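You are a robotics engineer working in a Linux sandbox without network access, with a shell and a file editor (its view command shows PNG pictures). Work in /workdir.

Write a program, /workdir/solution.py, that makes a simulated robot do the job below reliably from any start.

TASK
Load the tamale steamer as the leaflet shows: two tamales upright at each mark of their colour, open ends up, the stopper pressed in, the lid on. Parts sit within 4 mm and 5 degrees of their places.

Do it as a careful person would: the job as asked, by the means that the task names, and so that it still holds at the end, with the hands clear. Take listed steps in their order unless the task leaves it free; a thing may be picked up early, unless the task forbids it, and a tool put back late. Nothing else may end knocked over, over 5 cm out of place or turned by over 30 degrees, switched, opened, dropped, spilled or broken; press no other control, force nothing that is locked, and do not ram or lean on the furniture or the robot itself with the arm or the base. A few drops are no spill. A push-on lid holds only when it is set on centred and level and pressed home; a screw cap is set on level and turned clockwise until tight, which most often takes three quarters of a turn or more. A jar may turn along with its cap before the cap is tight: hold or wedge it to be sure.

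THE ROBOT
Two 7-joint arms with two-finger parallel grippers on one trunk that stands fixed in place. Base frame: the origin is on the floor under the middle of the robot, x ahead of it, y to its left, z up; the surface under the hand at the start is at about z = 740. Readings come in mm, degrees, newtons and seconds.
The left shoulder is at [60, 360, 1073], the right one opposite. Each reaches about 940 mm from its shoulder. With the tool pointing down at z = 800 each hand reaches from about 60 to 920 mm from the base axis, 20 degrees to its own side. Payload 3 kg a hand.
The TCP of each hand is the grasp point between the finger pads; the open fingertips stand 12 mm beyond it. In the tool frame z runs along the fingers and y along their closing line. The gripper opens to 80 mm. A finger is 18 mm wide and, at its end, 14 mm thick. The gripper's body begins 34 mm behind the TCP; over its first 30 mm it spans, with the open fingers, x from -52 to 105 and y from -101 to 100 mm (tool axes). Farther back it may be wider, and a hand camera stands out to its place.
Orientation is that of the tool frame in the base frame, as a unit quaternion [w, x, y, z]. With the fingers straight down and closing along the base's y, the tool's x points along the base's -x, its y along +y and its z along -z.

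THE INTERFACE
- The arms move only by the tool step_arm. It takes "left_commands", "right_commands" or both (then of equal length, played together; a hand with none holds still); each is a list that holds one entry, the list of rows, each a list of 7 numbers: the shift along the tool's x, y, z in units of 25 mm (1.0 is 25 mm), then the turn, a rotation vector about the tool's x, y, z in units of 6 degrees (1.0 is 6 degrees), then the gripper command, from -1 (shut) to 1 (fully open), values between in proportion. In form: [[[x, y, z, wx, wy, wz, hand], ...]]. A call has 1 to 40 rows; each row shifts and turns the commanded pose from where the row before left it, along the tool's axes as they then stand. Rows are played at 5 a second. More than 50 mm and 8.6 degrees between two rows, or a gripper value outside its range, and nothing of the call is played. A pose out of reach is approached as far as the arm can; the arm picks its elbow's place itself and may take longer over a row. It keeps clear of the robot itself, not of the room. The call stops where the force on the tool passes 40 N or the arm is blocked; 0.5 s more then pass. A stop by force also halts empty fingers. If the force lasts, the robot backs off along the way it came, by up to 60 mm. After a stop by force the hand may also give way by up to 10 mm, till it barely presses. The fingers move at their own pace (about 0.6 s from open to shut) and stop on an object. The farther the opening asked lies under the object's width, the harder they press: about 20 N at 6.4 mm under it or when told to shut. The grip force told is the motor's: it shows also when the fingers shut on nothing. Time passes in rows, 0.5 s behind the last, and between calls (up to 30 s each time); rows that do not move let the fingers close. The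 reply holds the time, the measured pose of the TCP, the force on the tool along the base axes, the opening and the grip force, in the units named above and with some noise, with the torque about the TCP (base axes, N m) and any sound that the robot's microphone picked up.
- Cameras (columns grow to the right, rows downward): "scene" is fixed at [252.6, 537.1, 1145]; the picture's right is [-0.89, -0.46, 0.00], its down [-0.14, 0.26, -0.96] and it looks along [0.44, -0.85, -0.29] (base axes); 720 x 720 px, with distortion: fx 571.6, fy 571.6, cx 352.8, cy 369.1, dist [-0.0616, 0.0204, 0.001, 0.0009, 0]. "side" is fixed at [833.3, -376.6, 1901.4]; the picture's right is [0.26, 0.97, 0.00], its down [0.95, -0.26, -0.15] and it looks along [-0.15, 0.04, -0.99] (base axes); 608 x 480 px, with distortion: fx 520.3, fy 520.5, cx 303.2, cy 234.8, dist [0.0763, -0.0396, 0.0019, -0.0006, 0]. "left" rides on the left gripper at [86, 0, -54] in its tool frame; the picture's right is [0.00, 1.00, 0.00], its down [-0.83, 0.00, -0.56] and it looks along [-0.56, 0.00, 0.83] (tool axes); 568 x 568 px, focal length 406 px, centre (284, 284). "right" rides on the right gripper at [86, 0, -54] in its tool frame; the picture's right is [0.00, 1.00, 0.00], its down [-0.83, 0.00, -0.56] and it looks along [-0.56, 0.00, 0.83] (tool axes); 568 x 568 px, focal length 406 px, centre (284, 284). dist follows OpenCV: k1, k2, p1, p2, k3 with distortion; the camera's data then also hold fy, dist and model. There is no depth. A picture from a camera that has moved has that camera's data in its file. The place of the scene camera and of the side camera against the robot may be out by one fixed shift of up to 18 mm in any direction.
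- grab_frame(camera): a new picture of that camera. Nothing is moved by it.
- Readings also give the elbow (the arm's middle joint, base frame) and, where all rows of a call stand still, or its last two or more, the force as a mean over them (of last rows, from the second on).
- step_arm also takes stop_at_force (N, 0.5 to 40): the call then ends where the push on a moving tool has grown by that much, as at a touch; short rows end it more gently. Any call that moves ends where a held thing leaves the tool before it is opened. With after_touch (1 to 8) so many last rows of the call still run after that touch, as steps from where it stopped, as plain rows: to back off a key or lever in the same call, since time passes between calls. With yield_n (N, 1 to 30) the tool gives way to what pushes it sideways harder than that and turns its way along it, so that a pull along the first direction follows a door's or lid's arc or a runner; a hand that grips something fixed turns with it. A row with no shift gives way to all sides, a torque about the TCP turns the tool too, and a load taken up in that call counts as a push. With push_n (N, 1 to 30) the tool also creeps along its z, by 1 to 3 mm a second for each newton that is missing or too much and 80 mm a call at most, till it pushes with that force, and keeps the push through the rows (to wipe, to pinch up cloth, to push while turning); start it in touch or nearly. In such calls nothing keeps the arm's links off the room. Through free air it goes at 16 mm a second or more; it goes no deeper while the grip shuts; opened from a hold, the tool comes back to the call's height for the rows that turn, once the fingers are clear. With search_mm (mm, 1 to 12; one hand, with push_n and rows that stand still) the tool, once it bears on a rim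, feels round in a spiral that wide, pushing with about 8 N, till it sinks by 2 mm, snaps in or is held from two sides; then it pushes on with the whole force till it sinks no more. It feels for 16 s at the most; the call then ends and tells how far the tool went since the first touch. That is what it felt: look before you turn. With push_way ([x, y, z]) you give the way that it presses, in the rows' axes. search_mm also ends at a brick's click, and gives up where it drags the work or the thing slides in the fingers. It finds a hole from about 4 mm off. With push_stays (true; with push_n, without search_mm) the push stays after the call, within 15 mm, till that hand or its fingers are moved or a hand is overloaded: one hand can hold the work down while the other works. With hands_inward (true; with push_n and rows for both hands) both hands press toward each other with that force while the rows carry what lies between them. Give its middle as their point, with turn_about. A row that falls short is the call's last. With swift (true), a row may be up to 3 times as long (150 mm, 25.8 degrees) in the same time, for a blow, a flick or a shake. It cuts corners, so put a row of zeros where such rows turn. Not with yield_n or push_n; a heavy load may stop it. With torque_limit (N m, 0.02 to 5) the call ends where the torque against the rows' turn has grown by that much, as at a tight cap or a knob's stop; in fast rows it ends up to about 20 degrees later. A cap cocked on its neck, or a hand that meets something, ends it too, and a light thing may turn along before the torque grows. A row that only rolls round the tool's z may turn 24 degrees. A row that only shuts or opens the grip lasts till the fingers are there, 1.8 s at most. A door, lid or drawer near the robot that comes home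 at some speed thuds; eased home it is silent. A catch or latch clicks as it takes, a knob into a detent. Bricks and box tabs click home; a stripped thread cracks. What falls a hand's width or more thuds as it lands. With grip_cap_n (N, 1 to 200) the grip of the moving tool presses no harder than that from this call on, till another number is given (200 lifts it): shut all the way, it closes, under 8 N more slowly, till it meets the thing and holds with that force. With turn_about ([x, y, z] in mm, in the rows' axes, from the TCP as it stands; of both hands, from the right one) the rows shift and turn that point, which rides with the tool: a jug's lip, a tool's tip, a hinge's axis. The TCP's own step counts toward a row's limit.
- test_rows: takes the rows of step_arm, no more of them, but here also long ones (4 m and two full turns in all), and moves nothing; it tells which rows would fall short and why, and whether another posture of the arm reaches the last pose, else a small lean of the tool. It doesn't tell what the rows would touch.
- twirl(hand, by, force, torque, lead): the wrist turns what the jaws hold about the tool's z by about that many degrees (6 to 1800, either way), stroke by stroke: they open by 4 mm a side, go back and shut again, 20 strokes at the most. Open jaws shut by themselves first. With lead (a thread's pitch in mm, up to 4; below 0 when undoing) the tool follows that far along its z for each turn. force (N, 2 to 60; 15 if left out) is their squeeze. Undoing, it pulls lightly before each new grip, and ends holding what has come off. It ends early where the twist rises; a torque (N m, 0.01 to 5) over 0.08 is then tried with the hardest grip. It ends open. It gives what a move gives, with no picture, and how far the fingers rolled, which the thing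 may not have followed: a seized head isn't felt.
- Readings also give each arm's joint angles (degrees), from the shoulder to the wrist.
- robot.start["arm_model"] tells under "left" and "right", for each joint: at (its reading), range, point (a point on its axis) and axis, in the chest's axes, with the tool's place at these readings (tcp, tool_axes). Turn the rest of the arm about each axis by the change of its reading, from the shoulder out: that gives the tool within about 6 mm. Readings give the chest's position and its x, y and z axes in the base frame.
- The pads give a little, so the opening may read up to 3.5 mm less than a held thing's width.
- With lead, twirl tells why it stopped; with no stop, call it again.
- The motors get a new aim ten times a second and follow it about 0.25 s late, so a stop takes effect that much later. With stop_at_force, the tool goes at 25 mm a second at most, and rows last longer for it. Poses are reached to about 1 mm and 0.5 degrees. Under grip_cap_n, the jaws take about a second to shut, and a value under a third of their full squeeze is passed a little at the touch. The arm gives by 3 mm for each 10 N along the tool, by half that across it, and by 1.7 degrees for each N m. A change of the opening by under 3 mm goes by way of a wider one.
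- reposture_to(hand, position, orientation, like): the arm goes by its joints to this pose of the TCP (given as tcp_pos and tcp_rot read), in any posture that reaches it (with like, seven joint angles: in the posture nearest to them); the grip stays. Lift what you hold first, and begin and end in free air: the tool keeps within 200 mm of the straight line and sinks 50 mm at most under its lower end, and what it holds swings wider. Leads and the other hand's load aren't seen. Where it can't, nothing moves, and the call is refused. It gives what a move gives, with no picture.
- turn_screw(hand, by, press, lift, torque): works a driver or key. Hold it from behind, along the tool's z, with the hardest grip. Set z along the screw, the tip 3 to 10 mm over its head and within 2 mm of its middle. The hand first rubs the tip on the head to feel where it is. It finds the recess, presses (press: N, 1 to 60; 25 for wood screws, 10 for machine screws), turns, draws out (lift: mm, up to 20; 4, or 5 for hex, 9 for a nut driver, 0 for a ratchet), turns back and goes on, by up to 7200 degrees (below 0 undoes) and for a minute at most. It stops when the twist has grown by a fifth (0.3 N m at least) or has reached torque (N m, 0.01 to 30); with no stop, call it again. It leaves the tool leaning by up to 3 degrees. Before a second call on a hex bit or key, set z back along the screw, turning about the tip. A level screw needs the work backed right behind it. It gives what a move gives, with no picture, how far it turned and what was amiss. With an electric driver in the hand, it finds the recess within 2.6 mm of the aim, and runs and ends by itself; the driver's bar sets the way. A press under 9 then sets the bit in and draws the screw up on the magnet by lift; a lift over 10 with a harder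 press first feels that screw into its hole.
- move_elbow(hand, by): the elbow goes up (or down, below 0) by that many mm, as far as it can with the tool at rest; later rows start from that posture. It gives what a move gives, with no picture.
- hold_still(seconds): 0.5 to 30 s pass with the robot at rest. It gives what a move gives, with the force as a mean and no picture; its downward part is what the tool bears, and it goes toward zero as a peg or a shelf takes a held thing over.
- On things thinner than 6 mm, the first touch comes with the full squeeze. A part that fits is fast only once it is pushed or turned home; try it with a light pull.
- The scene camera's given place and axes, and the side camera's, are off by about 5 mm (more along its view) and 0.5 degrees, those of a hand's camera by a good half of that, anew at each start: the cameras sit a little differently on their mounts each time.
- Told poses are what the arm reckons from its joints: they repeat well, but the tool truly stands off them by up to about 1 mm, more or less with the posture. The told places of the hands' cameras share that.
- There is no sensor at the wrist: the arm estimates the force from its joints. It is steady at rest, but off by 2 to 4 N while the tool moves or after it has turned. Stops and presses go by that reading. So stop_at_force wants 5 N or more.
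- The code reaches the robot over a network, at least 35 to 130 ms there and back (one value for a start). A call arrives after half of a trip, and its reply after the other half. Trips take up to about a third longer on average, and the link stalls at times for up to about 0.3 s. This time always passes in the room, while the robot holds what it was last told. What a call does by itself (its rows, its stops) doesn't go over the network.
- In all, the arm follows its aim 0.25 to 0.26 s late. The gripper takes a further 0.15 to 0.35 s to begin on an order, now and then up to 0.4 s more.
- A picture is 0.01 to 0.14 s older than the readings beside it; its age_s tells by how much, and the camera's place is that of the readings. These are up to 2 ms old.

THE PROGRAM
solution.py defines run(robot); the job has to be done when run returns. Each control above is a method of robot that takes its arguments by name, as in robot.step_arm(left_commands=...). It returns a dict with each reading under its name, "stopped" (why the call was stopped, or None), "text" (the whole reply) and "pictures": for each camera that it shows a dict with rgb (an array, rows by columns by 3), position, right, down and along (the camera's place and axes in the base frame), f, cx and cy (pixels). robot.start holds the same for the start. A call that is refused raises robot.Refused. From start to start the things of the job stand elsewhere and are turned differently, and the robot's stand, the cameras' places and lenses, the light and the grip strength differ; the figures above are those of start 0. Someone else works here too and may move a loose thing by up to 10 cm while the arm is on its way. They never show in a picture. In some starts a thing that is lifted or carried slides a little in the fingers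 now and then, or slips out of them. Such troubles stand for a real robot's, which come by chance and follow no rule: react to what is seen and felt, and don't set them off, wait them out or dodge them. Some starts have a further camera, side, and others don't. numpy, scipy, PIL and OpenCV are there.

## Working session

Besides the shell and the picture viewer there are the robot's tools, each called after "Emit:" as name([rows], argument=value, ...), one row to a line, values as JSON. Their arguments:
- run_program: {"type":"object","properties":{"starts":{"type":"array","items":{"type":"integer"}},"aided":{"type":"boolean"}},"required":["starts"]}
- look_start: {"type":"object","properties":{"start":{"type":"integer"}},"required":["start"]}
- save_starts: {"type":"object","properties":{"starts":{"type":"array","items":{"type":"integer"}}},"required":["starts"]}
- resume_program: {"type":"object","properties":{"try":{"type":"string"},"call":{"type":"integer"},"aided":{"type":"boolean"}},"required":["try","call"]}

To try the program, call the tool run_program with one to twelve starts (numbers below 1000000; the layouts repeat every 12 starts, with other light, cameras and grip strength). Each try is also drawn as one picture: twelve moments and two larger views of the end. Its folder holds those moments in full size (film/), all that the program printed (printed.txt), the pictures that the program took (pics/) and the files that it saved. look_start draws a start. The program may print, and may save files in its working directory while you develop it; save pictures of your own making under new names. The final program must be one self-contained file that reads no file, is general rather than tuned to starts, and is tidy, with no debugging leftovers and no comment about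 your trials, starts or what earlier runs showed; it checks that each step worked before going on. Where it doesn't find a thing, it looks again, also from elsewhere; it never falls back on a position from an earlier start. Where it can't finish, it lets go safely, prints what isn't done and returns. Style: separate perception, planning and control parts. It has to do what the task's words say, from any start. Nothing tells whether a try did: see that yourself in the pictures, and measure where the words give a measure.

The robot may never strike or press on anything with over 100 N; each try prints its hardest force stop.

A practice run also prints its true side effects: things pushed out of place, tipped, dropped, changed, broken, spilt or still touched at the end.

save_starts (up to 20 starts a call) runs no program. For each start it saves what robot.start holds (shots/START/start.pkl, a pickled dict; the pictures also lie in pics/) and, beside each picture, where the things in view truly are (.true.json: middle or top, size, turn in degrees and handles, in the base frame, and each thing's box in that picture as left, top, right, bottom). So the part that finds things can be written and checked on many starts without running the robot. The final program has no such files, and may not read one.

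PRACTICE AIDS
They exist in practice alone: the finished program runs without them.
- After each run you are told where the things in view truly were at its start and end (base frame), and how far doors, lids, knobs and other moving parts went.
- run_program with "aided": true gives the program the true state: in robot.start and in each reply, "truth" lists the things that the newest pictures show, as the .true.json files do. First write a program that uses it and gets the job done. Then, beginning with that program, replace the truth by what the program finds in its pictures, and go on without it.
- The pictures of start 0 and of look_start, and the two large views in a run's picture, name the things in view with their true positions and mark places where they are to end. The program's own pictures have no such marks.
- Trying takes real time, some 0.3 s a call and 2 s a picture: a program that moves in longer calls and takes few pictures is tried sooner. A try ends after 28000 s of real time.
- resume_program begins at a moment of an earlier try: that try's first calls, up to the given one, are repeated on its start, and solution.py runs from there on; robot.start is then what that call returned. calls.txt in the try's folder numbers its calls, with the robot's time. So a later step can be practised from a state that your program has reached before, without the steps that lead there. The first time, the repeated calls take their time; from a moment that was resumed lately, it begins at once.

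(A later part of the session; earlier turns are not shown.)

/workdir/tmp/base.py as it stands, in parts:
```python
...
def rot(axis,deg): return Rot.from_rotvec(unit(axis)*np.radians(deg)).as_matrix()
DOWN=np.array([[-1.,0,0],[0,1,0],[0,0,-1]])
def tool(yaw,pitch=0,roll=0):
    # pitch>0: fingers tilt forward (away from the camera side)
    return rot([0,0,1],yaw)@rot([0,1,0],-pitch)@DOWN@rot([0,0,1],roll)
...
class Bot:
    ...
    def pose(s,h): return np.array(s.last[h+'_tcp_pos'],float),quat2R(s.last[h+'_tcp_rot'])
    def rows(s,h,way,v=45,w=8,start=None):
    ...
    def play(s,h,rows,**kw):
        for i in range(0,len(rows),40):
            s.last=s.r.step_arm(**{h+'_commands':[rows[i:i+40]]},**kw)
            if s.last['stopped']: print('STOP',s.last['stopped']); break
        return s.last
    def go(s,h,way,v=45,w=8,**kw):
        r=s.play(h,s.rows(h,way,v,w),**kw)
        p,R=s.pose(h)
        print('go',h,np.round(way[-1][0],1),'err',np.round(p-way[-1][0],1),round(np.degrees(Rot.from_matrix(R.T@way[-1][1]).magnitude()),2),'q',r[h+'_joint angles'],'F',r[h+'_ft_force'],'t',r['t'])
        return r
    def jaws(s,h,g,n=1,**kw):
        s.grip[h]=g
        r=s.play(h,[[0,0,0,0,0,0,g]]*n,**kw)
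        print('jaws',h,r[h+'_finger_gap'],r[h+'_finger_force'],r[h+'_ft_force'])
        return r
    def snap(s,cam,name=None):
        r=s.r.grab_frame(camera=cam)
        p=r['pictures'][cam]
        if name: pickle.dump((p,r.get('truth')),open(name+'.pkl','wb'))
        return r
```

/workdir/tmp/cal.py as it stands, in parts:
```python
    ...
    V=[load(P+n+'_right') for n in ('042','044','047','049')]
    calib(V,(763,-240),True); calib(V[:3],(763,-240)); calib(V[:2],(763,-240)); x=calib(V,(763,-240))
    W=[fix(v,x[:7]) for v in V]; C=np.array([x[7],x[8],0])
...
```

View /workdir/tmp/m.png

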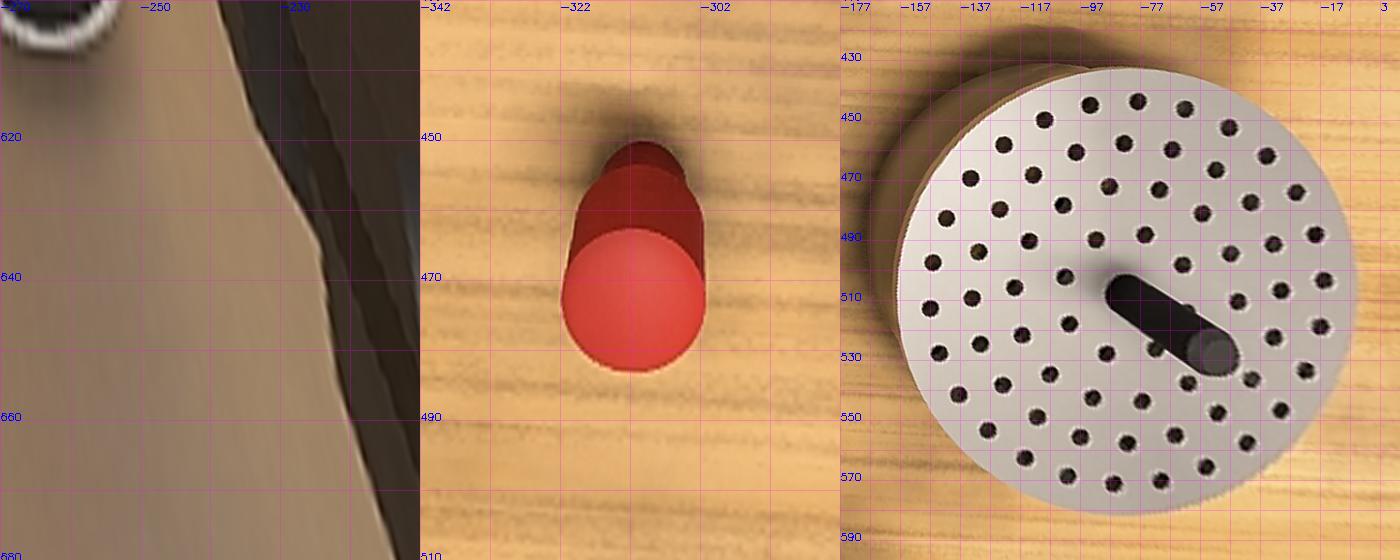

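```bash
cd /workdir/tmp; sed -i 's/calib(V,(763,-240),True); calib(V\[:3\],(763,-240)); calib(V\[:2\],(763,-240)); x=calib(V,(763,-240))/calib(V[:3],(763,-240),True); calib(V[3:],(765,-239)); x=calib(V[:3],(763,-240))/' cal.py; python3 cal.py
```

```text
[   5.34  -14.92    4.54    0.29   -0.03   -0.17    0.06  765.49 -238.65  110.64  869.    691.61] 0.19106143126268987
[   0.01   -0.51    0.78    0.33   -0.22   -0.12   -0.    763.67 -234.48   97.99  900.    742.98] 0.04756193768531321
[   4.5     0.75    2.19    0.21   -0.03   -0.09    0.    765.26 -238.78   96.94  900.    744.68] 0.1988175144940473
[  3.29 105.04 854.45]
[ 96.56  -4.11 866.54]
[ 96.25   5.07 866.89]
[ 87.19  -4.54 867.44]
[-14.38  18.73 960.85]
[125.99 122.95 790.89]
[122.94 120.54 816.13]
[ 38.4   40.34 918.44]
[ 36.75  39.31 931.24]
[ 88.94  -4.66 777.94]
```

View /workdir/tmp/m.png

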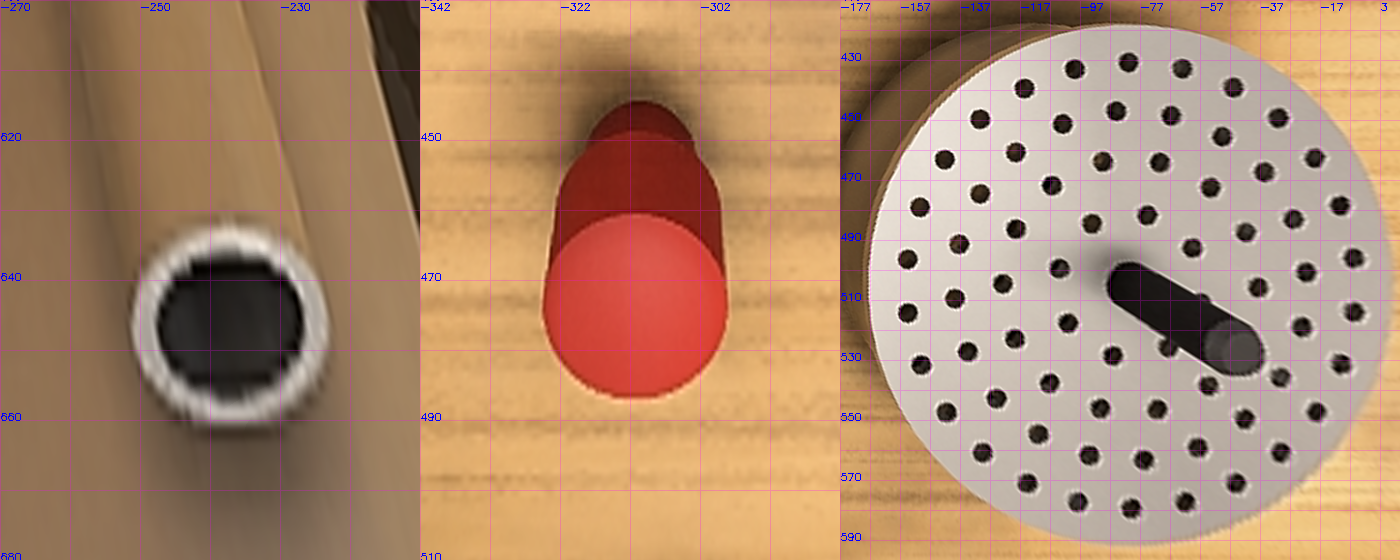

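```bash
cd /workdir; cat >> tmp/base.py <<'E'
def truth(r,name): return [t for t in r['truth'] if name in t['name']]
def show(r,name):
    for t in truth(r,name): print('   T',t['name'],t['centre'],t['yaw'],t['tilt'],t['foot_top_z'])
def gap(mm): return mm/40-1
Z=np.array([0,0,1.])
def fine(b,h,p,R,n=2):
    for i in range(n):
        b.play(h,b.rows(h,[(p,R)])+[[0,0,0,0,0,0,b.grip[h]]]*2)
        q,Q=b.pose(h); print('  fine',np.round(q-p,2),np.round(np.degrees(Rot.from_matrix(Q@R.T).as_rotvec()),2),b.last[h+'_ft_force'],b.last[h+'_joint angles'] if i==0 else '')
def extra(r):
    return [l for l in r['text'].split('\n') if not l.startswith(('left_','right_','chest','t:','truth'))and 'joints allow' not in l]
E
cat tmp/base.py > solution.py; cat >> solution.py <<'E'
def run(robot):
    b=Bot(robot); h='right'
    b.go('left',[([400,300,1100],DOWN)])
    s=np.array(truth(robot.start,'stopper')[0]['centre']); s[2]=765
    rk=np.array(truth(robot.start,'rack')[0]['centre'])
    R=tool(120,35); s=s-R[:,2]*3*np.array([1,1,0])
    b.grip[h]=gap(50)
    b.go(h,[(s+Z*100,R)]); fine(b,h,s+Z*30,R,3); fine(b,h,s,R)
    b.jaws(h,-1); b.go(h,[(s+Z*80,R)]); show(b.snap(h),'stopper')
    R=tool(0,35); f=np.array([640.3,-239,830])-R[:,2]*3*np.array([1,1,0])
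    b.go(h,[(f+[-60,0,20],R)]);fine(b,h,f+[-30,0,10],R,1); b.snap(h); fine(b,h,f,R); show(b.snap(h),'stopper')
    for F in (6,12,20):
        r=b.go(h,[(f-Z*40,R)],v=1.5,stop_at_force=F); print(extra(r)); show(b.snap(h),'stopper')
    b.jaws(h,gap(40)); b.go(h,[(f+[-40,0,20],R)]); r=b.snap(h); show(r,'stopper'); show(r,'pot')
    R=tool(30)
    rk[2]=802
    b.go(h,[([560,-240,900],tool(0)),(rk+Z*60,R)]); fine(b,h,rk+Z*30,R); fine(b,h,rk,R); b.jaws(h,-1)
    fine(b,h,rk+Z*30,R); show(b.snap(h),'rack')
    c=np.array([765.3,-239,980]); R=tool(45)
    b.go(h,[(rk+Z*180,R),(c,R)],v=30); fine(b,h,c,R); show(b.snap(h),'rack')
    r=b.go(h,[(c-Z*125,R)],v=3,stop_at_force=6); print(extra(r)); show(b.snap(h),'rack')
    p,_=b.pose(h)
    if p[2]<875:
        r=b.jaws(h,gap(30)); print(extra(r))
        b.go(h,[(c,R)]); fine(b,h,c,R,1); r=b.snap(h); show(r,'rack'); show(r,'pot')
E
```

```text
(no output)
```

Emit:
run_program(starts=[1], aided=true)

```text
start 1: the program ran to its end; ended at 63 s after 44 calls; force stops 0; side effects: none; picture: runs/004_start1/film.png
truly, at the start (base frame, mm): steaming rack middle [504.0, -83.0, 769.0], turned 167.0 degrees; wide divider middle [804.0, 154.0, 788.0], turned 12.0 degrees; narrow divider middle [794.0, 201.0, 788.0], turned 12.0 degrees; banana leaf tamale middle [616.0, -446.0, 760.0], turned -104.0 degrees; banana leaf tamale middle [721.0, -552.0, 760.0], turned -108.0 degrees; corn husk tamale middle [597.0, -513.0, 760.0], turned -105.0 degrees; corn husk tamale middle [559.0, -648.0, 760.0], turned -107.0 degrees; banana leaf tamale middle [578.0, -579.0, 760.0], turned -104.0 degrees; banana leaf tamale middle [684.0, -684.0, 760.0], turned -108.0 degrees; corn husk tamale middle [741.0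, -483.0, 760.0], turned -105.0 degrees; corn husk tamale middle [703.0, -617.0, 760.0], turned -107.0 degrees; steamer lid middle [872.0, -7.0, 766.0], turned -93.0 degrees; filler stopper middle [476.0, -312.0, 754.0], turned 87.0 degrees; cone strainer middle [160.0, -645.0, 765.0], turned -180.0 degrees
truly, at the end (base frame, mm): steaming rack middle [443.0, -32.0, 769.0], turned 167.0 degrees; wide divider middle [804.0, 154.0, 788.0], turned 12.0 degrees; narrow divider middle [794.0, 201.0, 788.0], turned 12.0 degrees; banana leaf tamale middle [616.0, -446.0, 760.0], turned -104.0 degrees; banana leaf tamale middle [721.0, -552.0, 760.0], turned -108.0 degrees; corn husk tamale middle [597.0, -513.0, 760.0], turned -105.0 degrees; corn husk tamale middle [559.0, -648.0, 760.0], turned -107.0 degrees; banana leaf tamale middle [578.0, -579.0, 760.0], turned -104.0 degrees; banana leaf tamale middle [684.0, -684.0, 760.0], turned -108.0 degrees; corn husk tamale middle [741.0, -483.0, 760.0], turned -105.0 degrees; corn husk tamale middle [703.0, -617.0, 760.0], turned -107.0 degrees; steamer lid middle [872.0, -7.0, 766.0], turned -93.0 degrees; filler stopper middle [639.0, -239.0, 793.0], turned -34.0 degrees; steamer pot middle [746.0, -240.0, 820.0], turned -90.0 degrees; crank nut middle [545.0, 380.0, 748.0], turned -90.0 degrees; steamer leaflet middle [942.0, -575.0, 873.0], turned -90.0 degrees
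e commanded pose now lies on the row's line, as far along as the tool got"]
   T filler stopper [638.0, -239.0, 794.0] -33.0 0 [780.0, 808.0]
jaws right 39.8 0.0 [-0.6, 0.1, -0.4]
go right [ 598.6 -239.   850. ] err [0.1 0.2 0.2] 0.24 q [111.6, -70.7, -103.5, 136.6, -124.3, 57.2, 83.7] F [0.5, -0.2, 0.4] t 33.9
   T filler stopper [639.0, -239.0, 793.0] -34.0 0 [779.0, 807.0]
   T steamer pot [746.0, -240.0, 820.0] -90.0 0 [740.0, 900.0]
go right [504. -83. 862.] err [-0.2 -0.7 -0.4] 0.64 q [134.8, -72.3, -96.9, 126.2, -79.4, 74.7, 48.0] F [0.9, -1.9, 1.0] t 36.3
  fine [0.2 0.3 0.5] [ 0.25 -0.05  0.02] [-0.6, -1.4, 1.6] [135.7, -73.5, -100.7, 126.0, -82.5, 71.5, 49.1]
  fine [ 0.   0.2 -0.6] [ 0.25 -0.05 -0.09] [-0.9, -1.0, 0.5] 
  fine [-0.3 -0.3  0.1] [-0.19 -0.17  0.02] [-0.9, -1.3, 0.2] [137.2, -75.3, -104.1, 125.2, -85.9, 70.4, 50.0]
  fine [ 0.6 -0.1  0.3] [0.22 0.06 0.02] [-0.6, -2.0, 0.2] 
jaws right 0.0 28.8 [-0.5, -2.2, 0.3]
  fine [-1.   0.2  0.2] [-0.36  0.02 -0.09] [-0.5, -1.2, 1.4] [136.2, -73.4, -100.7, 125.8, -82.3, 72.2, 49.3]
  fine [ 0.5 -0.3 -0.2] [ 0.05  0.25 -0.09] [-1.5, -1.5, 0.7] 
   T steaming rack [443.0, -32.0, 769.0] 167.0 0 [740.0, 798.0]
go right [ 765.3 -239.   980. ] err [-0.1  0.7  0.2] 0.31 q [142.6, -72.8, -93.7, 77.5, -72.2, 90.0, -5.6] F [-0.4, 0.0, 0.6] t 48.5
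  fine [ 0.  -0.5 -0.3] [ 0.19 -0.17 -0.44] [-0.3, -1.1, 1.6] [142.4, -72.8, -93.9, 77.7, -72.3, 89.8, -5.0]
  fine [ 0.1 -0.3 -0.3] [-0.51  0.04  0.03] [-0.1, -1.3, 1.1] 
   T steaming rack [443.0, -32.0, 769.0] 167.0 0 [740.0, 798.0]
STOP stopped in row 40 (right hand): the force on the tool changed by as much as was asked; the commanded pose now lies on the row's line, as far along as the tool got
go right [ 765.3 -239.   855. ] err [-0.2  0.2  7.7] 0.29 q [142.1, -80.4, -100.4, 80.8, -78.7, 81.2, -3.9] F [-0.8, 0.2, 1.6] t 59.8
["stopped in row 40 (right hand): the force on the tool changed by as much as was asked; the commanded pose now lies on the row's line, as far along as the tool got"]
   T steaming rack [443.0, -32.0, 769.0] 167.0 0 [740.0, 798.0]
jaws right 30.0 0.0 [-0.4, 0.1, 1.0]
[]
go right [ 765.3 -239.   980. ] err [ 0.3 -0.7 -0.1] 0.21 q [142.7, -72.3, -94.4, 77.3, -71.6, 89.7, -5.9] F [0.4, 0.0, -1.0] t 62.2
  fine [-0.2  0.2  0.1] [-0.04  0.11  0.03] [-0.2, -1.1, -0.7] [142.8, -72.2, -94.5, 77.3, -71.6, 89.8, -5.8]
   T steaming rack [443.0, -32.0, 769.0] 167.0 0 [740.0, 798.0]
   T steamer pot [746.0, -240.0, 820.0] -90.0 0 [740.0, 900.0]
```

```bash
cd /workdir; cat runs/004_start1/printed.txt | cut -c1-230
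```

```text
go left [ 400  300 1100] err [-0.2  0.6 -0.7] 0.38 q [28.8, -39.9, -16.5, 149.8, -11.0, 69.2, 19.8] F [-0.1, -1.9, 0.2] t 2.4
go right [ 476.9 -313.5  865. ] err [-0.7 -0.1  0.1] 0.32 q [103.0, -34.1, -109.6, 140.3, -4.9, 49.1, -119.9] F [-0.2, -0.7, 2.8] t 6.2
  fine [ 0.34 -0.41 -0.3 ] [ 0.04 -0.21 -0.18] [-1.2, -2.8, 0.5] [114.0, -41.4, -123.4, 138.9, -11.3, 40.6, -119.6]
  fine [-0.06  0.39 -0.3 ] [ 0.04 -0.21 -0.18] [-0.2, -1.8, 2.3] 
  fine [ 0.44 -0.41 -0.4 ] [-0.25  0.17  0.34] [-1.0, -2.5, 2.5] 
  fine [-0.06 -0.31  0.5 ] [ 0.17  0.01 -0.2 ] [0.8, -1.4, 2.7] [117.4, -45.3, -128.0, 137.4, -14.2, 38.3, -119.1]
  fine [-0.06 -0.31  0.5 ] [ 0.17  0.01 -0.2 ] [0.3, -1.4, 2.8] 
jaws right 25.7 37.0 [-0.7, -1.5, 1.7]
go right [ 476.9 -313.5  845. ] err [ 0.   0.3 -0.8] 0.39 q [106.8, -35.7, -114.0, 140.2, -6.3, 46.3, -119.9] F [-0.6, 0.3, 2.5] t 14.8
   T filler stopper [476.0, -313.0, 833.0] 87.0 0 [819.0, 847.0]
go right [ 578.6 -239.   850. ] err [0.1 0.5 1.4] 0.36 q [109.2, -70.6, -102.8, 140.2, -125.3, 57.8, 84.7] F [0.1, 0.4, -0.3] t 19.7
  fine [-0.68  0.6  -0.3 ] [ 0.14 -0.28 -0.07] [-0.4, -0.1, -0.6] [113.0, -72.4, -105.0, 134.5, -125.8, 56.9, 83.4]
  fine [-0.08 -0.4   0.1 ] [-0.11  0.2  -0.03] [0.0, 0.4, -0.6] [116.6, -74.1, -106.7, 128.4, -125.0, 55.8, 80.7]
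  fine [-0.08 -0.4   0.1 ] [-0.11  0.2  -0.03] [-0.6, 0.6, -0.5] 
   T filler stopper [637.0, -239.0, 819.0] -33.0 1 [805.0, 833.0]
STOP stopped in row 20 (right hand): the force on the tool changed by as much as was asked; the commanded pose now lies on the row's line, as far along as the tool got
go right [ 638.6 -239.   790. ] err [ 1.1 -0.4 15.2] 0.2 q [118.0, -75.9, -109.5, 127.0, -128.7, 55.0, 82.3] F [1.2, -0.2, 1.3] t 27.9
["stopped in row 20 (right hand): the force on the tool changed by as much as was asked; the commanded pose now lies on the row's line, as far along as the tool got"]
   T filler stopper [638.0, -239.0, 794.0] -33.0 0 [780.0, 808.0]
STOP stopped in row 5 (right hand): the force on the tool changed by as much as was asked; the commanded pose now lies on the row's line, as far along as the tool got
go right [ 638.6 -239.   790. ] err [ 1.1 -0.4 15.2] 0.7 q [118.1, -75.7, -109.6, 127.1, -129.1, 55.3, 82.6] F [0.3, -0.1, 0.6] t 29.6
["stopped in row 5 (right hand): the force on the tool changed by as much as was asked; the commanded pose now lies on the row's line, as far along as the tool got"]
   T filler stopper [638.0, -239.0, 794.0] -33.0 0 [780.0, 808.0]
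STOP stopped in row 7 (right hand): the force on the tool changed by as much as was asked; the commanded pose now lies on the row's line, as far along as the tool got
go right [ 638.6 -239.   790. ] err [ 0.4 -0.2 15. ] 0.24 q [118.1, -75.8, -109.5, 127.1, -128.5, 55.2, 82.3] F [0.3, -0.5, 2.7] t 31.7
["stopped in row 7 (right hand): the force on the tool changed by as much as was asked; the commanded pose now lies on the row's line, as far along as the tool got"]
   T filler stopper [638.0, -239.0, 794.0] -33.0 0 [780.0, 808.0]
jaws right 39.8 0.0 [-0.6, 0.1, -0.4]
go right [ 598.6 -239.   850. ] err [0.1 0.2 0.2] 0.24 q [111.6, -70.7, -103.5, 136.6, -124.3, 57.2, 83.7] F [0.5, -0.2, 0.4] t 33.9
   T filler stopper [639.0, -239.0, 793.0] -34.0 0 [779.0, 807.0]
   T steamer pot [746.0, -240.0, 820.0] -90.0 0 [740.0, 900.0]
go right [504. -83. 862.] err [-0.2 -0.7 -0.4] 0.64 q [134.8, -72.3, -96.9, 126.2, -79.4, 74.7, 48.0] F [0.9, -1.9, 1.0] t 36.3
  fine [0.2 0.3 0.5] [ 0.25 -0.05  0.02] [-0.6, -1.4, 1.6] [135.7, -73.5, -100.7, 126.0, -82.5, 71.5, 49.1]
  fine [ 0.   0.2 -0.6] [ 0.25 -0.05 -0.09] [-0.9, -1.0, 0.5] 
  fine [-0.3 -0.3  0.1] [-0.19 -0.17  0.02] [-0.9, -1.3, 0.2] [137.2, -75.3, -104.1, 125.2, -85.9, 70.4, 50.0]
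  fine [ 0.6 -0.1  0.3] [0.22 0.06 0.02] [-0.6, -2.0, 0.2] 
jaws right 0.0 28.8 [-0.5, -2.2, 0.3]
  fine [-1.   0.2  0.2] [-0.36  0.02 -0.09] [-0.5, -1.2, 1.4] [136.2, -73.4, -100.7, 125.8, -82.3, 72.2, 49.3]
  fine [ 0.5 -0.3 -0.2] [ 0.05  0.25 -0.09] [-1.5, -1.5, 0.7] 
   T steaming rack [443.0, -32.0, 769.0] 167.0 0 [740.0, 798.0]
go right [ 765.3 -239.   980. ] err [-0.1  0.7  0.2] 0.31 q [142.6, -72.8, -93.7, 77.5, -72.2, 90.0, -5.6] F [-0.4, 0.0, 0.6] t 48.5
  fine [ 0.  -0.5 -0.3] [ 0.19 -0.17 -0.44] [-0.3, -1.1, 1.6] [142.4, -72.8, -93.9, 77.7, -72.3, 89.8, -5.0]
  fine [ 0.1 -0.3 -0.3] [-0.51  0.04  0.03] [-0.1, -1.3, 1.1] 
   T steaming rack [443.0, -32.0, 769.0] 167.0 0 [740.0, 798.0]
STOP stopped in row 40 (right hand): the force on the tool changed by as much as was asked; the commanded pose now lies on the row's line, as far along as the tool got
go right [ 765.3 -239.   855. ] err [-0.2  0.2  7.7] 0.29 q [142.1, -80.4, -100.4, 80.8, -78.7, 81.2, -3.9] F [-0.8, 0.2, 1.6] t 59.8
["stopped in row 40 (right hand): the force on the tool changed by as much as was asked; the commanded pose now lies on the row's line, as far along as the tool got"]
   T steaming rack [443.0, -32.0, 769.0] 167.0 0 [740.0, 798.0]
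jaws right 30.0 0.0 [-0.4, 0.1, 1.0]
[]
go right [ 765.3 -239.   980. ] err [ 0.3 -0.7 -0.1] 0.21 q [142.7, -72.3, -94.4, 77.3, -71.6, 89.7, -5.9] F [0.4, 0.0, -1.0] t 62.2
  fine [-0.2  0.2  0.1] [-0.04  0.11  0.03] [-0.2, -1.1, -0.7] [142.8, -72.2, -94.5, 77.3, -71.6, 89.8, -5.8]
   T steaming rack [443.0, -32.0, 769.0] 167.0 0 [740.0, 798.0]
   T steamer pot [746.0, -240.0, 820.0] -90.0 0 [740.0, 900.0]
```

```bash
cd /workdir; sed -i "s/print('STOP',s.last\['stopped'\])/print('STOP',s.last['stopped'][:75])/; s/and 'joints allow' not in l/and 'joints allow' not in l and 'stopped in' not in l/" tmp/base.py; cat tmp/base.py > solution.py; cat >> solution.py <<'E'
def run(robot):
    b=Bot(robot); h='right'
    b.go('left',[([400,300,1100],DOWN)])
    rk=np.array(truth(robot.start,'rack')[0]['centre'])
    R=tool(30)
    rk[2]=802
    b.go(h,[(rk+Z*30,R)]); rk=np.array(truth(b.snap(h),'rack')[0]['centre']); rk[2]=802
    b.go(h,[(rk+Z*30,R)]); fine(b,h,rk,R,1); b.jaws(h,-1)
    fine(b,h,rk+Z*30,R,1); show(b.snap(h),'rack')
    c=np.array([765.3,-239.3,980]); R=tool(45)
    b.go(h,[(rk+Z*180,R),(c,R)],v=30); show(b.snap(h),'rack')
    r=b.go(h,[(c-Z*114,R)],v=3,stop_at_force=6); print(extra(r)); show(b.snap(h),'rack')
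    r=b.jaws(h,gap(30)); print(extra(r))
    b.go(h,[(c,R)]); r=b.snap(h); show(r,'rack'); show(r,'pot')
    T=sorted(truth(robot.start,'banana'),key=lambda t:t['centre'][0])[:2]
    for t,side in zip(T,(1,-1)):
        ph=t['yaw']+90; d=rot(Z,ph)[:,0]; p=np.array(t['centre'])+d*10
        R=tool(ph,-40); b.grip[h]=gap(54)
        b.go(h,[([600,-400,980],tool(0)),(p+Z*80,R)]); b.go(h,[(p+Z*2,R)],v=5,stop_at_force=8); b.jaws(h,-1)
        s=np.array([480,-150,740+62.]); R2=tool(135,50)
        b.go(h,[(p+Z*100,R),(s+Z*80,tool(70,5)),(s+Z*30,R2)])
        def mine(r,at):
            t=min(truth(r,'banana'),key=lambda t:np.linalg.norm(t['centre']-at)); print('   T',t['centre'],t['yaw'],t['tilt'],t['foot_top_z']); return t
        mine(b.snap(h),s)
        b.go(h,[(s-Z*5,R2)],v=2,stop_at_force=5); mine(b.snap(h),s); b.jaws(h,1)
        b.go(h,[(s-R2[:,2]*50,R2),(s+Z*100,tool(45))]); t=mine(b.snap(h),s)
        s=np.array(t['centre']); R=tool(45)
        for z in (848,840):
            s[2]=z; b.jaws(h,gap(50)); b.go(h,[(s,R)]); b.jaws(h,-1)
        b.go(h,[(s+Z*30,R)]); mine(b.snap(h),s)
        R=tool(-45); q=c+rot(Z,-45)@[58.5,23.7*side,0]; q[2]=1020
        b.go(h,[(s+Z*180,tool(45)),(q,R)],v=30); mine(b.snap(h),q)
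        q[2]=870; b.go(h,[(q,R)],v=4,stop_at_force=5); mine(b.snap(h),q-Z*40)
        b.jaws(h,gap(b.last[h+'_finger_gap']+4)); q[2]=980
        b.go(h,[(q,R)],v=10); r=b.snap(h); mine(r,q)
    show(r,'banana'); show(r,'pot')
E
```

```text
(no output)
```

Emit:
run_program(starts=[1], aided=true)

```text
start 1: the program ran to its end; ended at 121 s after 65 calls; force stops 0; side effects: none; picture: runs/005_start1/film.png
truly, at the start (base frame, mm): steaming rack middle [504.0, -83.0, 769.0], turned 167.0 degrees; wide divider middle [804.0, 154.0, 788.0], turned 12.0 degrees; narrow divider middle [794.0, 201.0, 788.0], turned 12.0 degrees; banana leaf tamale middle [616.0, -446.0, 760.0], turned -104.0 degrees; banana leaf tamale middle [721.0, -552.0, 760.0], turned -108.0 degrees; corn husk tamale middle [597.0, -513.0, 760.0], turned -105.0 degrees; corn husk tamale middle [559.0, -648.0, 760.0], turned -107.0 degrees; banana leaf tamale middle [578.0, -579.0, 760.0], turned -104.0 degrees; banana leaf tamale middle [684.0, -684.0, 760.0], turned -108.0 degrees; corn husk tamale middle [741.0, -483.0, 760.0], turned -105.0 degrees; corn husk tamale middle [703.0, -617.0, 760.0], turned -107.0 degrees; steamer lid middle [872.0, -7.0, 766.0], turned -93.0 degrees; filler stopper middle [476.0, -312.0, 754.0], turned 87.0 degrees; cone strainer middle [160.0, -645.0, 765.0], turned -180.0 degrees
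truly, at the end (base frame, mm): steaming rack middle [765.0, -240.0, 773.0], turned -179.0 degrees; wide divider middle [804.0, 154.0, 788.0], turned 12.0 degrees; narrow divider middle [794.0, 201.0, 788.0], turned 12.0 degrees; banana leaf tamale middle [789.0, -299.0, 828.0], turned -46.0 degrees; banana leaf tamale middle [721.0, -552.0, 760.0], turned -108.0 degrees; corn husk tamale middle [597.0, -513.0, 760.0], turned -105.0 degrees; corn husk tamale middle [559.0, -648.0, 760.0], turned -107.0 degrees; banana leaf tamale middle [824.0, -263.0, 828.0], turned -45.0 degrees; banana leaf tamale middle [684.0, -684.0, 760.0], turned -108.0 degrees; corn husk tamale middle [742.0, -483.0, 760.0], turned -105.0 degrees; corn husk tamale middle [704.0, -618.0, 760.0], turned -107.0 degrees; steamer lid middle [872.0, -7.0, 766.0], turned -93.0 degrees; filler stopper middle [476.0, -312.0, 754.0], turned 87.0 degrees; steamer pot middle [748.0, -241.0, 820.0], turned -90.0 degrees; steamer leaflet middle [942.0, -575.0, 873.0], turned -90.0 degrees; tamale tray middle [649.0, -565.0, 746.0], turned -106.0 degrees
, 1.6] t 75.9
STOP stopped in row 16 (right hand): the force on the tool changed by as much as
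go right [ 625.7 -448.4  762. ] err [-0.2 -0.5  9.9] 0.24 q [-5.9, 53.9, -5.3, 80.1, 6.6, 86.3, 0.4] F [1.0, 0.2, 0.0] t 79.6
jaws right 41.0 36.9 [0.5, 0.0, 0.5]
go right [ 480. -150.  832.] err [ 0.5 -0.7  0.4] 0.56 q [-14.3, 29.7, 27.5, 124.7, 31.8, 61.7, -144.8] F [0.8, -2.9, 1.4] t 86.6
   T [470.0, -140.0, 824.0] 45.0 4 [771.0, 877.0]
STOP stopped in row 17 (right hand): the force on the tool changed by as much as
go right [ 480. -150.  797.] err [0.3 0.  3.9] 0.31 q [-13.5, 34.6, 26.7, 123.1, 30.6, 59.3, -146.2] F [-1.2, -0.1, 1.3] t 90.7
   T [469.0, -139.0, 793.0] 45.0 4 [740.0, 846.0]
jaws right 80.0 0.0 [-1.5, -0.5, 1.4]
go right [ 480. -150.  902.] err [-0.1  0.2 -0.2] 0.26 q [8.3, 3.5, 18.1, 143.2, -2.2, 33.3, -16.7] F [-0.8, 0.8, -0.3] t 95.5
   T [467.0, -137.0, 792.0] 45.0 0 [740.0, 844.0]
jaws right 49.9 0.0 [0.3, 0.2, 0.0]
go right [ 467. -137.  848.] err [ 0.3 -0.1  0. ] 0.12 q [10.3, 11.2, 17.2, 144.3, -8.0, 25.1, -10.5] F [-0.3, 0.5, -0.9] t 97.9
jaws right 28.5 37.5 [0.4, 1.1, -1.3]
jaws right 49.5 0.0 [-0.1, 1.2, -0.9]
go right [ 467. -137.  840.] err [ 0.9  0.3 -0.1] 0.23 q [10.4, 12.6, 17.0, 144.1, -8.5, 24.0, -10.4] F [-1.3, 0.6, 0.4] t 101.5
jaws right 30.4 37.0 [-1.2, 1.2, -0.3]
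go right [ 467. -137.  870.] err [ 0.  -0.1  0. ] 0.26 q [9.4, 7.6, 18.7, 144.5, -4.7, 28.4, -13.1] F [0.4, -0.7, -2.1] t 104.0
   T [466.0, -137.0, 823.0] 45.0 0 [771.0, 875.0]
go right [ 789.9 -297.4 1020. ] err [-0.7  0.1  1.7] 0.18 q [2.7, 36.5, 3.1, 73.0, -2.1, 70.6, 51.1] F [-0.9, 2.5, -4.9] t 108.4
   T [788.0, -297.0, 974.0] -45.0 0 [922.0, 1026.0]
STOP stopped in row 38 (right hand): the force on the tool changed by as much as
go right [ 789.9 -297.4  870. ] err [0.3 0.  5.2] 0.12 q [3.2, 45.5, 2.3, 79.7, -2.2, 54.8, 51.1] F [1.0, 0.0, 1.3] t 116.8
   T [790.0, -297.0, 828.0] -45.0 0 [776.0, 880.0]
jaws right 34.3 0.1 [0.3, -0.7, 1.4]
go right [ 789.9 -297.4  980. ] err [ 0.1 -0.3 -0.3] 0.12 q [3.3, 38.3, 2.3, 76.2, -1.6, 65.5, 50.8] F [-0.8, -0.5, 0.0] t 120.9
   T [789.0, -299.0, 828.0] -46.0 0 [776.0, 880.0]
   T banana leaf tamale [789.0, -299.0, 828.0] -46.0 0 [776.0, 880.0]
   T banana leaf tamale [721.0, -552.0, 760.0] -108.0 90 [744.0, 776.0]
   T banana leaf tamale [824.0, -263.0, 828.0] -45.0 0 [776.0, 880.0]
   T banana leaf tamale [684.0, -684.0, 760.0] -108.0 90 [744.0, 776.0]
   T steamer pot [748.0, -241.0, 820.0] -90.0 0 [740.0, 900.0]
```

```bash
cd /workdir; cat runs/005_start1/printed.txt | cut -c1-170 | head -48
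```

```text
go left [ 400  300 1100] err [-0.2  0.6 -0.7] 0.38 q [28.8, -39.9, -16.5, 149.8, -11.0, 69.2, 19.8] F [-0.1, -1.9, 0.2] t 2.4
go right [504. -83. 832.] err [-1.1 -0.5 -0.1] 0.53 q [30.1, 20.0, 1.7, 132.5, -1.7, 28.0, 3.5] F [0.1, -1.3, 0.9] t 5.2
go right [504. -83. 832.] err [ 0.9  0.4 -0.4] 0.44 q [29.5, 20.1, 2.3, 132.7, -1.0, 27.0, 2.2] F [0.3, 0.4, 2.1] t 6.0
  fine [-0.2 -0.1  0.6] [-0.02 -0.36  0.27] [-1.7, 0.2, 1.0] [30.2, 24.1, 1.6, 132.2, -2.1, 23.4, 3.3]
jaws right 14.8 37.1 [-1.3, 0.0, 0.5]
  fine [ 0.7  0.2 -0.2] [-0.14  0.08 -0.2 ] [-0.8, -0.2, -0.8] [29.9, 20.1, 1.9, 132.3, -1.6, 27.8, 3.4]
   T steaming rack [505.0, -82.0, 798.0] 166.0 1 [768.0, 828.0]
go right [ 765.3 -239.3  980. ] err [-0.4 -0.5 -1.5] 0.37 q [13.2, 34.7, -4.6, 82.3, 3.1, 63.0, -36.7] F [-0.8, -0.5, 0.5] t 14.1
   T steaming rack [765.0, -239.0, 945.0] -179.0 0 [916.0, 975.0]
go right [ 765.3 -239.3  866. ] err [-1.1 -1.1 -2. ] 0.21 q [12.5, 43.1, -3.6, 85.9, 3.3, 51.2, -37.3] F [-0.1, -0.1, -2.0] t 22.4
[]
   T steaming rack [764.0, -239.0, 831.0] -179.0 0 [801.0, 860.0]
jaws right 29.6 0.1 [-1.1, -0.3, -0.6]
[]
go right [ 765.3 -239.3  980. ] err [ 0.3 -0.2  0.5] 0.21 q [12.4, 34.7, -3.6, 82.0, 2.4, 63.4, -36.8] F [0.3, -0.6, -1.6] t 24.8
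   T steaming rack [764.0, -239.0, 773.0] -179.0 0 [744.0, 802.0]
   T steamer pot [747.0, -240.0, 820.0] -90.0 0 [740.0, 900.0]
go right [ 587.7 -581.4  840. ] err [-0.3  0.7  0.8] 0.2 q [-5.8, 48.3, -20.2, 82.4, 8.0, 91.4, -13.5] F [-2.2, -0.5, -1.3] t 27.8
STOP stopped in row 15 (right hand): the force on the tool changed by as much as
go right [ 587.7 -581.4  762. ] err [-0.2  0.4  9.6] 0.19 q [-7.0, 55.4, -18.6, 80.5, 9.1, 86.1, -13.2] F [1.9, 0.0, -0.5] t 31.5
jaws right 41.0 36.9 [1.5, 0.1, -0.3]
go right [ 480. -150.  832.] err [-0.3 -0.2  0.8] 0.08 q [-1.0, 27.5, 14.1, 123.8, 38.1, 65.6, -149.5] F [2.1, -1.4, 2.9] t 38.5
   T [470.0, -141.0, 824.0] 45.0 0 [772.0, 877.0]
STOP stopped in row 18 (right hand): the force on the tool changed by as much as
go right [ 480. -150.  797.] err [-0.5 -0.1  3.2] 0.17 q [-0.8, 32.0, 14.0, 122.7, 38.0, 62.6, -150.9] F [0.2, -0.3, 0.9] t 42.8
   T [470.0, -140.0, 792.0] 45.0 0 [740.0, 844.0]
jaws right 80.0 0.1 [-0.6, -0.1, 1.2]
go right [ 480. -150.  902.] err [-0.8 -0.9 -0.1] 0.26 q [20.2, 3.2, 6.2, 143.5, -0.5, 33.1, -18.3] F [0.9, -0.7, -1.8] t 47.6
   T [470.0, -140.0, 792.0] 45.0 0 [740.0, 844.0]
jaws right 49.9 0.2 [0.7, 0.9, -1.5]
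go right [ 470. -140.  848.] err [-0.1  1.1  0.5] 0.18 q [21.4, 10.9, 6.5, 144.1, -2.8, 25.0, -14.8] F [-0.5, 2.2, -1.1] t 49.9
jaws right 28.5 36.9 [0.1, 1.5, -1.3]
jaws right 49.5 0.0 [0.5, 1.2, -1.5]
go right [ 470. -140.  840.] err [-0.5 -0.8 -0.3] 0.21 q [21.3, 12.1, 6.3, 144.2, -3.1, 23.8, -14.8] F [-0.1, 1.0, -0.1] t 53.5
jaws right 30.4 37.1 [0.7, 1.0, -0.8]
go right [ 470. -140.  870.] err [-0.2  0.1 -0.4] 0.32 q [20.9, 7.4, 7.0, 144.3, -1.6, 28.3, -15.5] F [1.3, 0.1, -1.9] t 55.9
   T [469.0, -140.0, 822.0] 46.0 0 [770.0, 874.0]
go right [ 823.4 -263.9 1020. ] err [-0.1  2.4  2.8] 0.4 q [10.7, 47.8, -6.1, 53.8, 4.3, 78.6, 50.6] F [-1.1, 3.0, -5.2] t 60.3
   T [823.0, -262.0, 973.0] -44.0 0 [921.0, 1026.0]
STOP stopped in row 39 (right hand): the force on the tool changed by as much as
go right [ 823.4 -263.9  870. ] err [0.6 2.6 7.8] 0.16 q [10.8, 54.3, -5.6, 63.7, 5.0, 62.2, 50.3] F [1.4, 0.8, 0.3] t 68.8
   T [823.0, -261.0, 828.0] -45.0 0 [776.0, 880.0]
jaws right 33.9 0.0 [0.7, 0.7, -0.2]
go right [ 823.4 -263.9  980. ] err [ 0.4 -0.7  0.2] 0.16 q [10.6, 48.3, -5.9, 59.1, 4.5, 72.8, 50.3] F [0.3, -0.6, 0.0] t 72.8
   T [825.0, -261.0, 828.0] -44.0 0 [776.0, 880.0]
go right [ 625.7 -448.4  840. ] err [-0.5  1.5 -0.3] 0.37 q [-5.5, 46.9, -5.7, 81.9, 6.4, 91.8, 1.1] F [-0.2, 0.0, 1.6] t 75.9
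STOP stopped in row 16 (right hand): the force on the tool changed by as much as
go right [ 625.7 -448.4  762. ] err [-0.2 -0.5  9.9] 0.24 q [-5.9, 53.9, -5.3, 80.1, 6.6, 86.3, 0.4] F [1.0, 0.2, 0.0] t 79.6
```

```bash
cd /workdir
cat tmp/base.py > solution.py; cat >> solution.py <<'E'
def run(robot):
    b=Bot(robot); h='right'; l='left'
    c=np.array([765.3,-239.5,1000])
    for name,yaw in (('wide',90),('narrow',0)):
        b.go(h,[([500,-350,1050],DOWN)])
        b.jaws(l,gap(24)); b.go(l,[([700,180,1000],DOWN)])
        t=truth(b.snap(l),name)[0]; d=rot(Z,t['yaw'])[:,0]
        p=np.array(t['centre'])-d*70; p[2]=815; R=tool(t['yaw'],40)
        b.go(l,[(p+Z*50,R)]); b.go(l,[(p,R)],v=5,stop_at_force=8); b.jaws(l,-1)
        b.go(l,[(p+Z*100,R)],v=15); show(b.snap(l),name)
        m=np.array([520,0,930.]); R=tool(-90,40)
        b.go(l,[(m+[0,70,-13],R)],v=30); fine(b,l,m+[0,70,-13],R,1)
        t=truth(b.snap(l),name)[0]; print(t)
        g=np.array(t['centre'])+Z*44; Q=tool(90); b.grip[h]=gap(30)
        b.go(h,[(g+[0,-80,50],Q),(g+Z*30,Q)]); b.go(h,[(g,Q)],v=5,stop_at_force=8); b.jaws(h,-1); b.snap('scene'); b.jaws(l,gap(30))
        b.go(l,[(m+[0,200,0],R)]); t=truth(b.snap(h),name)[0]; print(t, b.pose(h)[0])
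        off=Q.T@(t['centre']-b.pose(h)[0]); Q=tool(yaw); q=c-Q@[off[0],0,0]
        b.go(h,[(g+Z*70,tool(90)),(q,Q)],v=30); fine(b,h,q,Q,1); show(b.snap(h),name)
        q[2]=865; r=b.go(h,[(q,Q)],v=3.5,stop_at_force=6); print(extra(r)); r=b.snap(h); show(r,name); show(r,'pot')
        r=b.jaws(h,gap(12)); print(extra(r)); b.grip[h]=1; b.go(h,[(c,Q)]); r=b.snap(h); show(r,name); show(r,'pot')
    b.go(h,[([500,-350,1050],DOWN)])
    b.go(l,[([700,100,1000],tool(-25,10))]); t=truth(b.snap(l),'lid')[0]; p=np.array(t['centre'])
    az=np.degrees(np.arctan2(p[1]-360,p[0]-60)); d=rot(Z,az)[:,0]; R=tool(az,25)
    b.jaws(l,-1); p=p-d*70; p[2]=800
    b.go(l,[(p,R)]); b.go(l,[(p-Z*50,R)],v=2,stop_at_force=5); show(b.snap(l),'lid')
    p=b.pose(l)[0]; r=b.go(l,[(p-[100,0,0],R)],v=5,push_n=6,push_way=list(R.T@-Z)); print(extra(r)); show(b.snap(l),'lid')
    b.go(l,[(b.pose(l)[0]+Z*100,R)]); show(b.snap(l),'lid')
E
grep -n . runs/005_start1/calls.txt | sed -n 12,16p
```

```text
12:12 22.4 s grab_frame
13:13 23.6 s step_arm
14:14 24.8 s step_arm
15:15 24.8 s grab_frame
16:16 27.8 s step_arm
```

Emit:
resume_program(try="005_start1", call=15, aided=true)

```text
start 1: the program ran to its end; ended at 137 s after 65 calls; force stops 0; side effects: none; picture: runs/006_start1/film.png
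truly, at the start (base frame, mm): steaming rack middle [504.0, -83.0, 769.0], turned 167.0 degrees; wide divider middle [804.0, 154.0, 788.0], turned 12.0 degrees; narrow divider middle [794.0, 201.0, 788.0], turned 12.0 degrees; banana leaf tamale middle [616.0, -446.0, 760.0], turned -104.0 degrees; banana leaf tamale middle [721.0, -552.0, 760.0], turned -108.0 degrees; corn husk tamale middle [597.0, -513.0, 760.0], turned -105.0 degrees; corn husk tamale middle [559.0, -648.0, 760.0], turned -107.0 degrees; banana leaf tamale middle [578.0, -579.0, 760.0], turned -104.0 degrees; banana leaf tamale middle [684.0, -684.0, 760.0], turned -108.0 degrees; corn husk tamale middle [741.0, -483.0, 760.0], turned -105.0 degrees; corn husk tamale middle [703.0, -617.0, 760.0], turned -107.0 degrees; steamer lid middle [872.0, -7.0, 766.0], turned -93.0 degrees; filler stopper middle [476.0, -312.0, 754.0], turned 87.0 degrees; cone strainer middle [160.0, -645.0, 765.0], turned -180.0 degrees
truly, at the end (base frame, mm): steaming rack middle [764.0, -239.0, 773.0], turned -179.0 degrees; wide divider middle [765.0, -240.0, 816.0], turned -90.0 degrees; narrow divider middle [764.0, -240.0, 816.0], turned -180.0 degrees; banana leaf tamale middle [616.0, -446.0, 760.0], turned -104.0 degrees; banana leaf tamale middle [721.0, -552.0, 760.0], turned -108.0 degrees; corn husk tamale middle [597.0, -513.0, 760.0], turned -105.0 degrees; corn husk tamale middle [559.0, -648.0, 760.0], turned -107.0 degrees; banana leaf tamale middle [578.0, -579.0, 760.0], turned -104.0 degrees; banana leaf tamale middle [684.0, -684.0, 760.0], turned -108.0 degrees; corn husk tamale middle [741.0, -483.0, 760.0], turned -105.0 degrees; corn husk tamale middle [703.0, -617.0, 760.0], turned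 -107.0 degrees; steamer lid middle [810.0, 2.0, 766.0], turned -85.0 degrees; filler stopper middle [476.0, -312.0, 754.0], turned 87.0 degrees; divider holder middle [799.0, 178.0, 751.0], turned 12.0 degrees; steamer pot middle [747.0, -240.0, 820.0], turned -90.0 degrees; mill bridge middle [865.0, 305.0, 746.0], turned 0.0 degrees
   0. 934.] err [ 0.6 -0.4 -0.5] 0.44 q [38.7, 16.0, -0.8, 119.1, 0.6, 44.8, -52.9] F [-0.6, 1.4, -0.3] t 97.5
jaws right 1.2 36.7 [0.4, 0.5, -1.1]
jaws left 29.6 0.0 [0.1, -0.9, -2.8]
go left [520. 200. 930.] err [ 0.2 -0.3 -0.2] 0.33 q [-81.0, 73.3, 83.5, 141.1, -53.5, 41.5, -49.4] F [-0.3, -2.9, -5.3] t 101.0
{'name': 'narrow divider', 'centre': [520.0, 0.0, 889.0], 'size': [185.0, 2.0, 80.0], 'yaw': -89.0, 'tilt': 0, 'foot_top_z': [849.0, 929.0]} [ 5.214e+02 -8.000e-01  9.338e+02]
go right [ 764.5 -239.5 1000. ] err [-1.3  0.5  1.1] 0.38 q [25.2, 34.5, -20.3, 81.6, 12.5, 65.7, 3.0] F [-1.5, 1.4, -3.9] t 104.7
  fine [-0.8 -0.1 -0.2] [-0.11  0.11 -0.34] [0.1, 2.3, -4.3] [25.1, 35.0, -20.4, 80.9, 12.5, 66.5, 3.5]
   T narrow divider [763.0, -240.0, 955.0] 180.0 1 [914.0, 996.0]
STOP stopped in row 39 (right hand): the force on the tool changed by as much as
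go right [ 764.5 -239.5  865. ] err [-0.1 -1.   2.6] 0.2 q [24.3, 44.4, -18.5, 85.6, 16.1, 52.6, 0.9] F [-0.5, -1.0, 1.1] t 114.5
[]
   T narrow divider [764.0, -240.0, 823.0] -180.0 0 [782.0, 863.0]
   T steamer pot [747.0, -240.0, 820.0] -90.0 0 [740.0, 900.0]
jaws right 12.5 0.1 [-0.7, -1.5, 0.6]
[]
go right [ 765.3 -239.5 1000. ] err [ 0.1  0.1 -0.3] 0.43 q [24.4, 35.4, -19.8, 80.1, 12.5, 67.0, 3.0] F [-0.8, -1.1, 1.0] t 117.4
   T narrow divider [764.0, -240.0, 816.0] -180.0 0 [776.0, 856.0]
   T steamer pot [747.0, -240.0, 820.0] -90.0 0 [740.0, 900.0]
go right [ 500 -350 1050] err [-0.2  0.8 -0.3] 0.47 q [27.4, -19.1, -24.9, 140.7, -9.7, 56.7, 9.0] F [-0.1, 1.0, 0.8] t 119.6
go left [ 700  100 1000] err [-0.1  1.6  0.3] 0.06 q [-29.4, 42.5, 63.8, 97.1, -45.2, 57.9, 22.4] F [0.8, -2.2, -2.0] t 122.7
jaws left 0.0 29.1 [1.2, -2.0, -1.5]
go left [808.2  21.8 800. ] err [-0.1  0.2  0.5] 0.43 q [-4.3, 72.6, 43.8, 67.3, -64.9, 35.7, 30.0] F [-0.2, -2.1, -1.8] t 126.6
STOP stopped in row 17 (left hand): the force on the tool changed by as much as 
go left [808.2  21.8 750. ] err [ 0.6  0.1 21.9] 0.18 q [-2.8, 75.9, 42.2, 64.3, -64.9, 34.0, 29.0] F [1.0, 0.7, 0.7] t 130.7
   T steamer lid [872.0, -7.0, 766.0] -93.0 0 [740.0, 792.0]
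go left [708.8  21.9 771.9] err [ 1.2 -1.  -7. ] 0.41 q [-4.6, 60.8, 34.5, 90.6, -75.0, 23.5, 51.0] F [5.1, 1.9, 4.5] t 135.3
[]
   T steamer lid [811.0, 2.0, 766.0] -85.0 0 [740.0, 792.0]
go left [710.   20.9 864.9] err [-0.4 -0.4 -2. ] 0.1 q [-10.9, 51.1, 42.9, 96.9, -66.0, 29.4, 44.1] F [1.1, -1.2, -0.1] t 136.7
   T steamer lid [810.0, 2.0, 766.0] -85.0 0 [740.0, 792.0]
```

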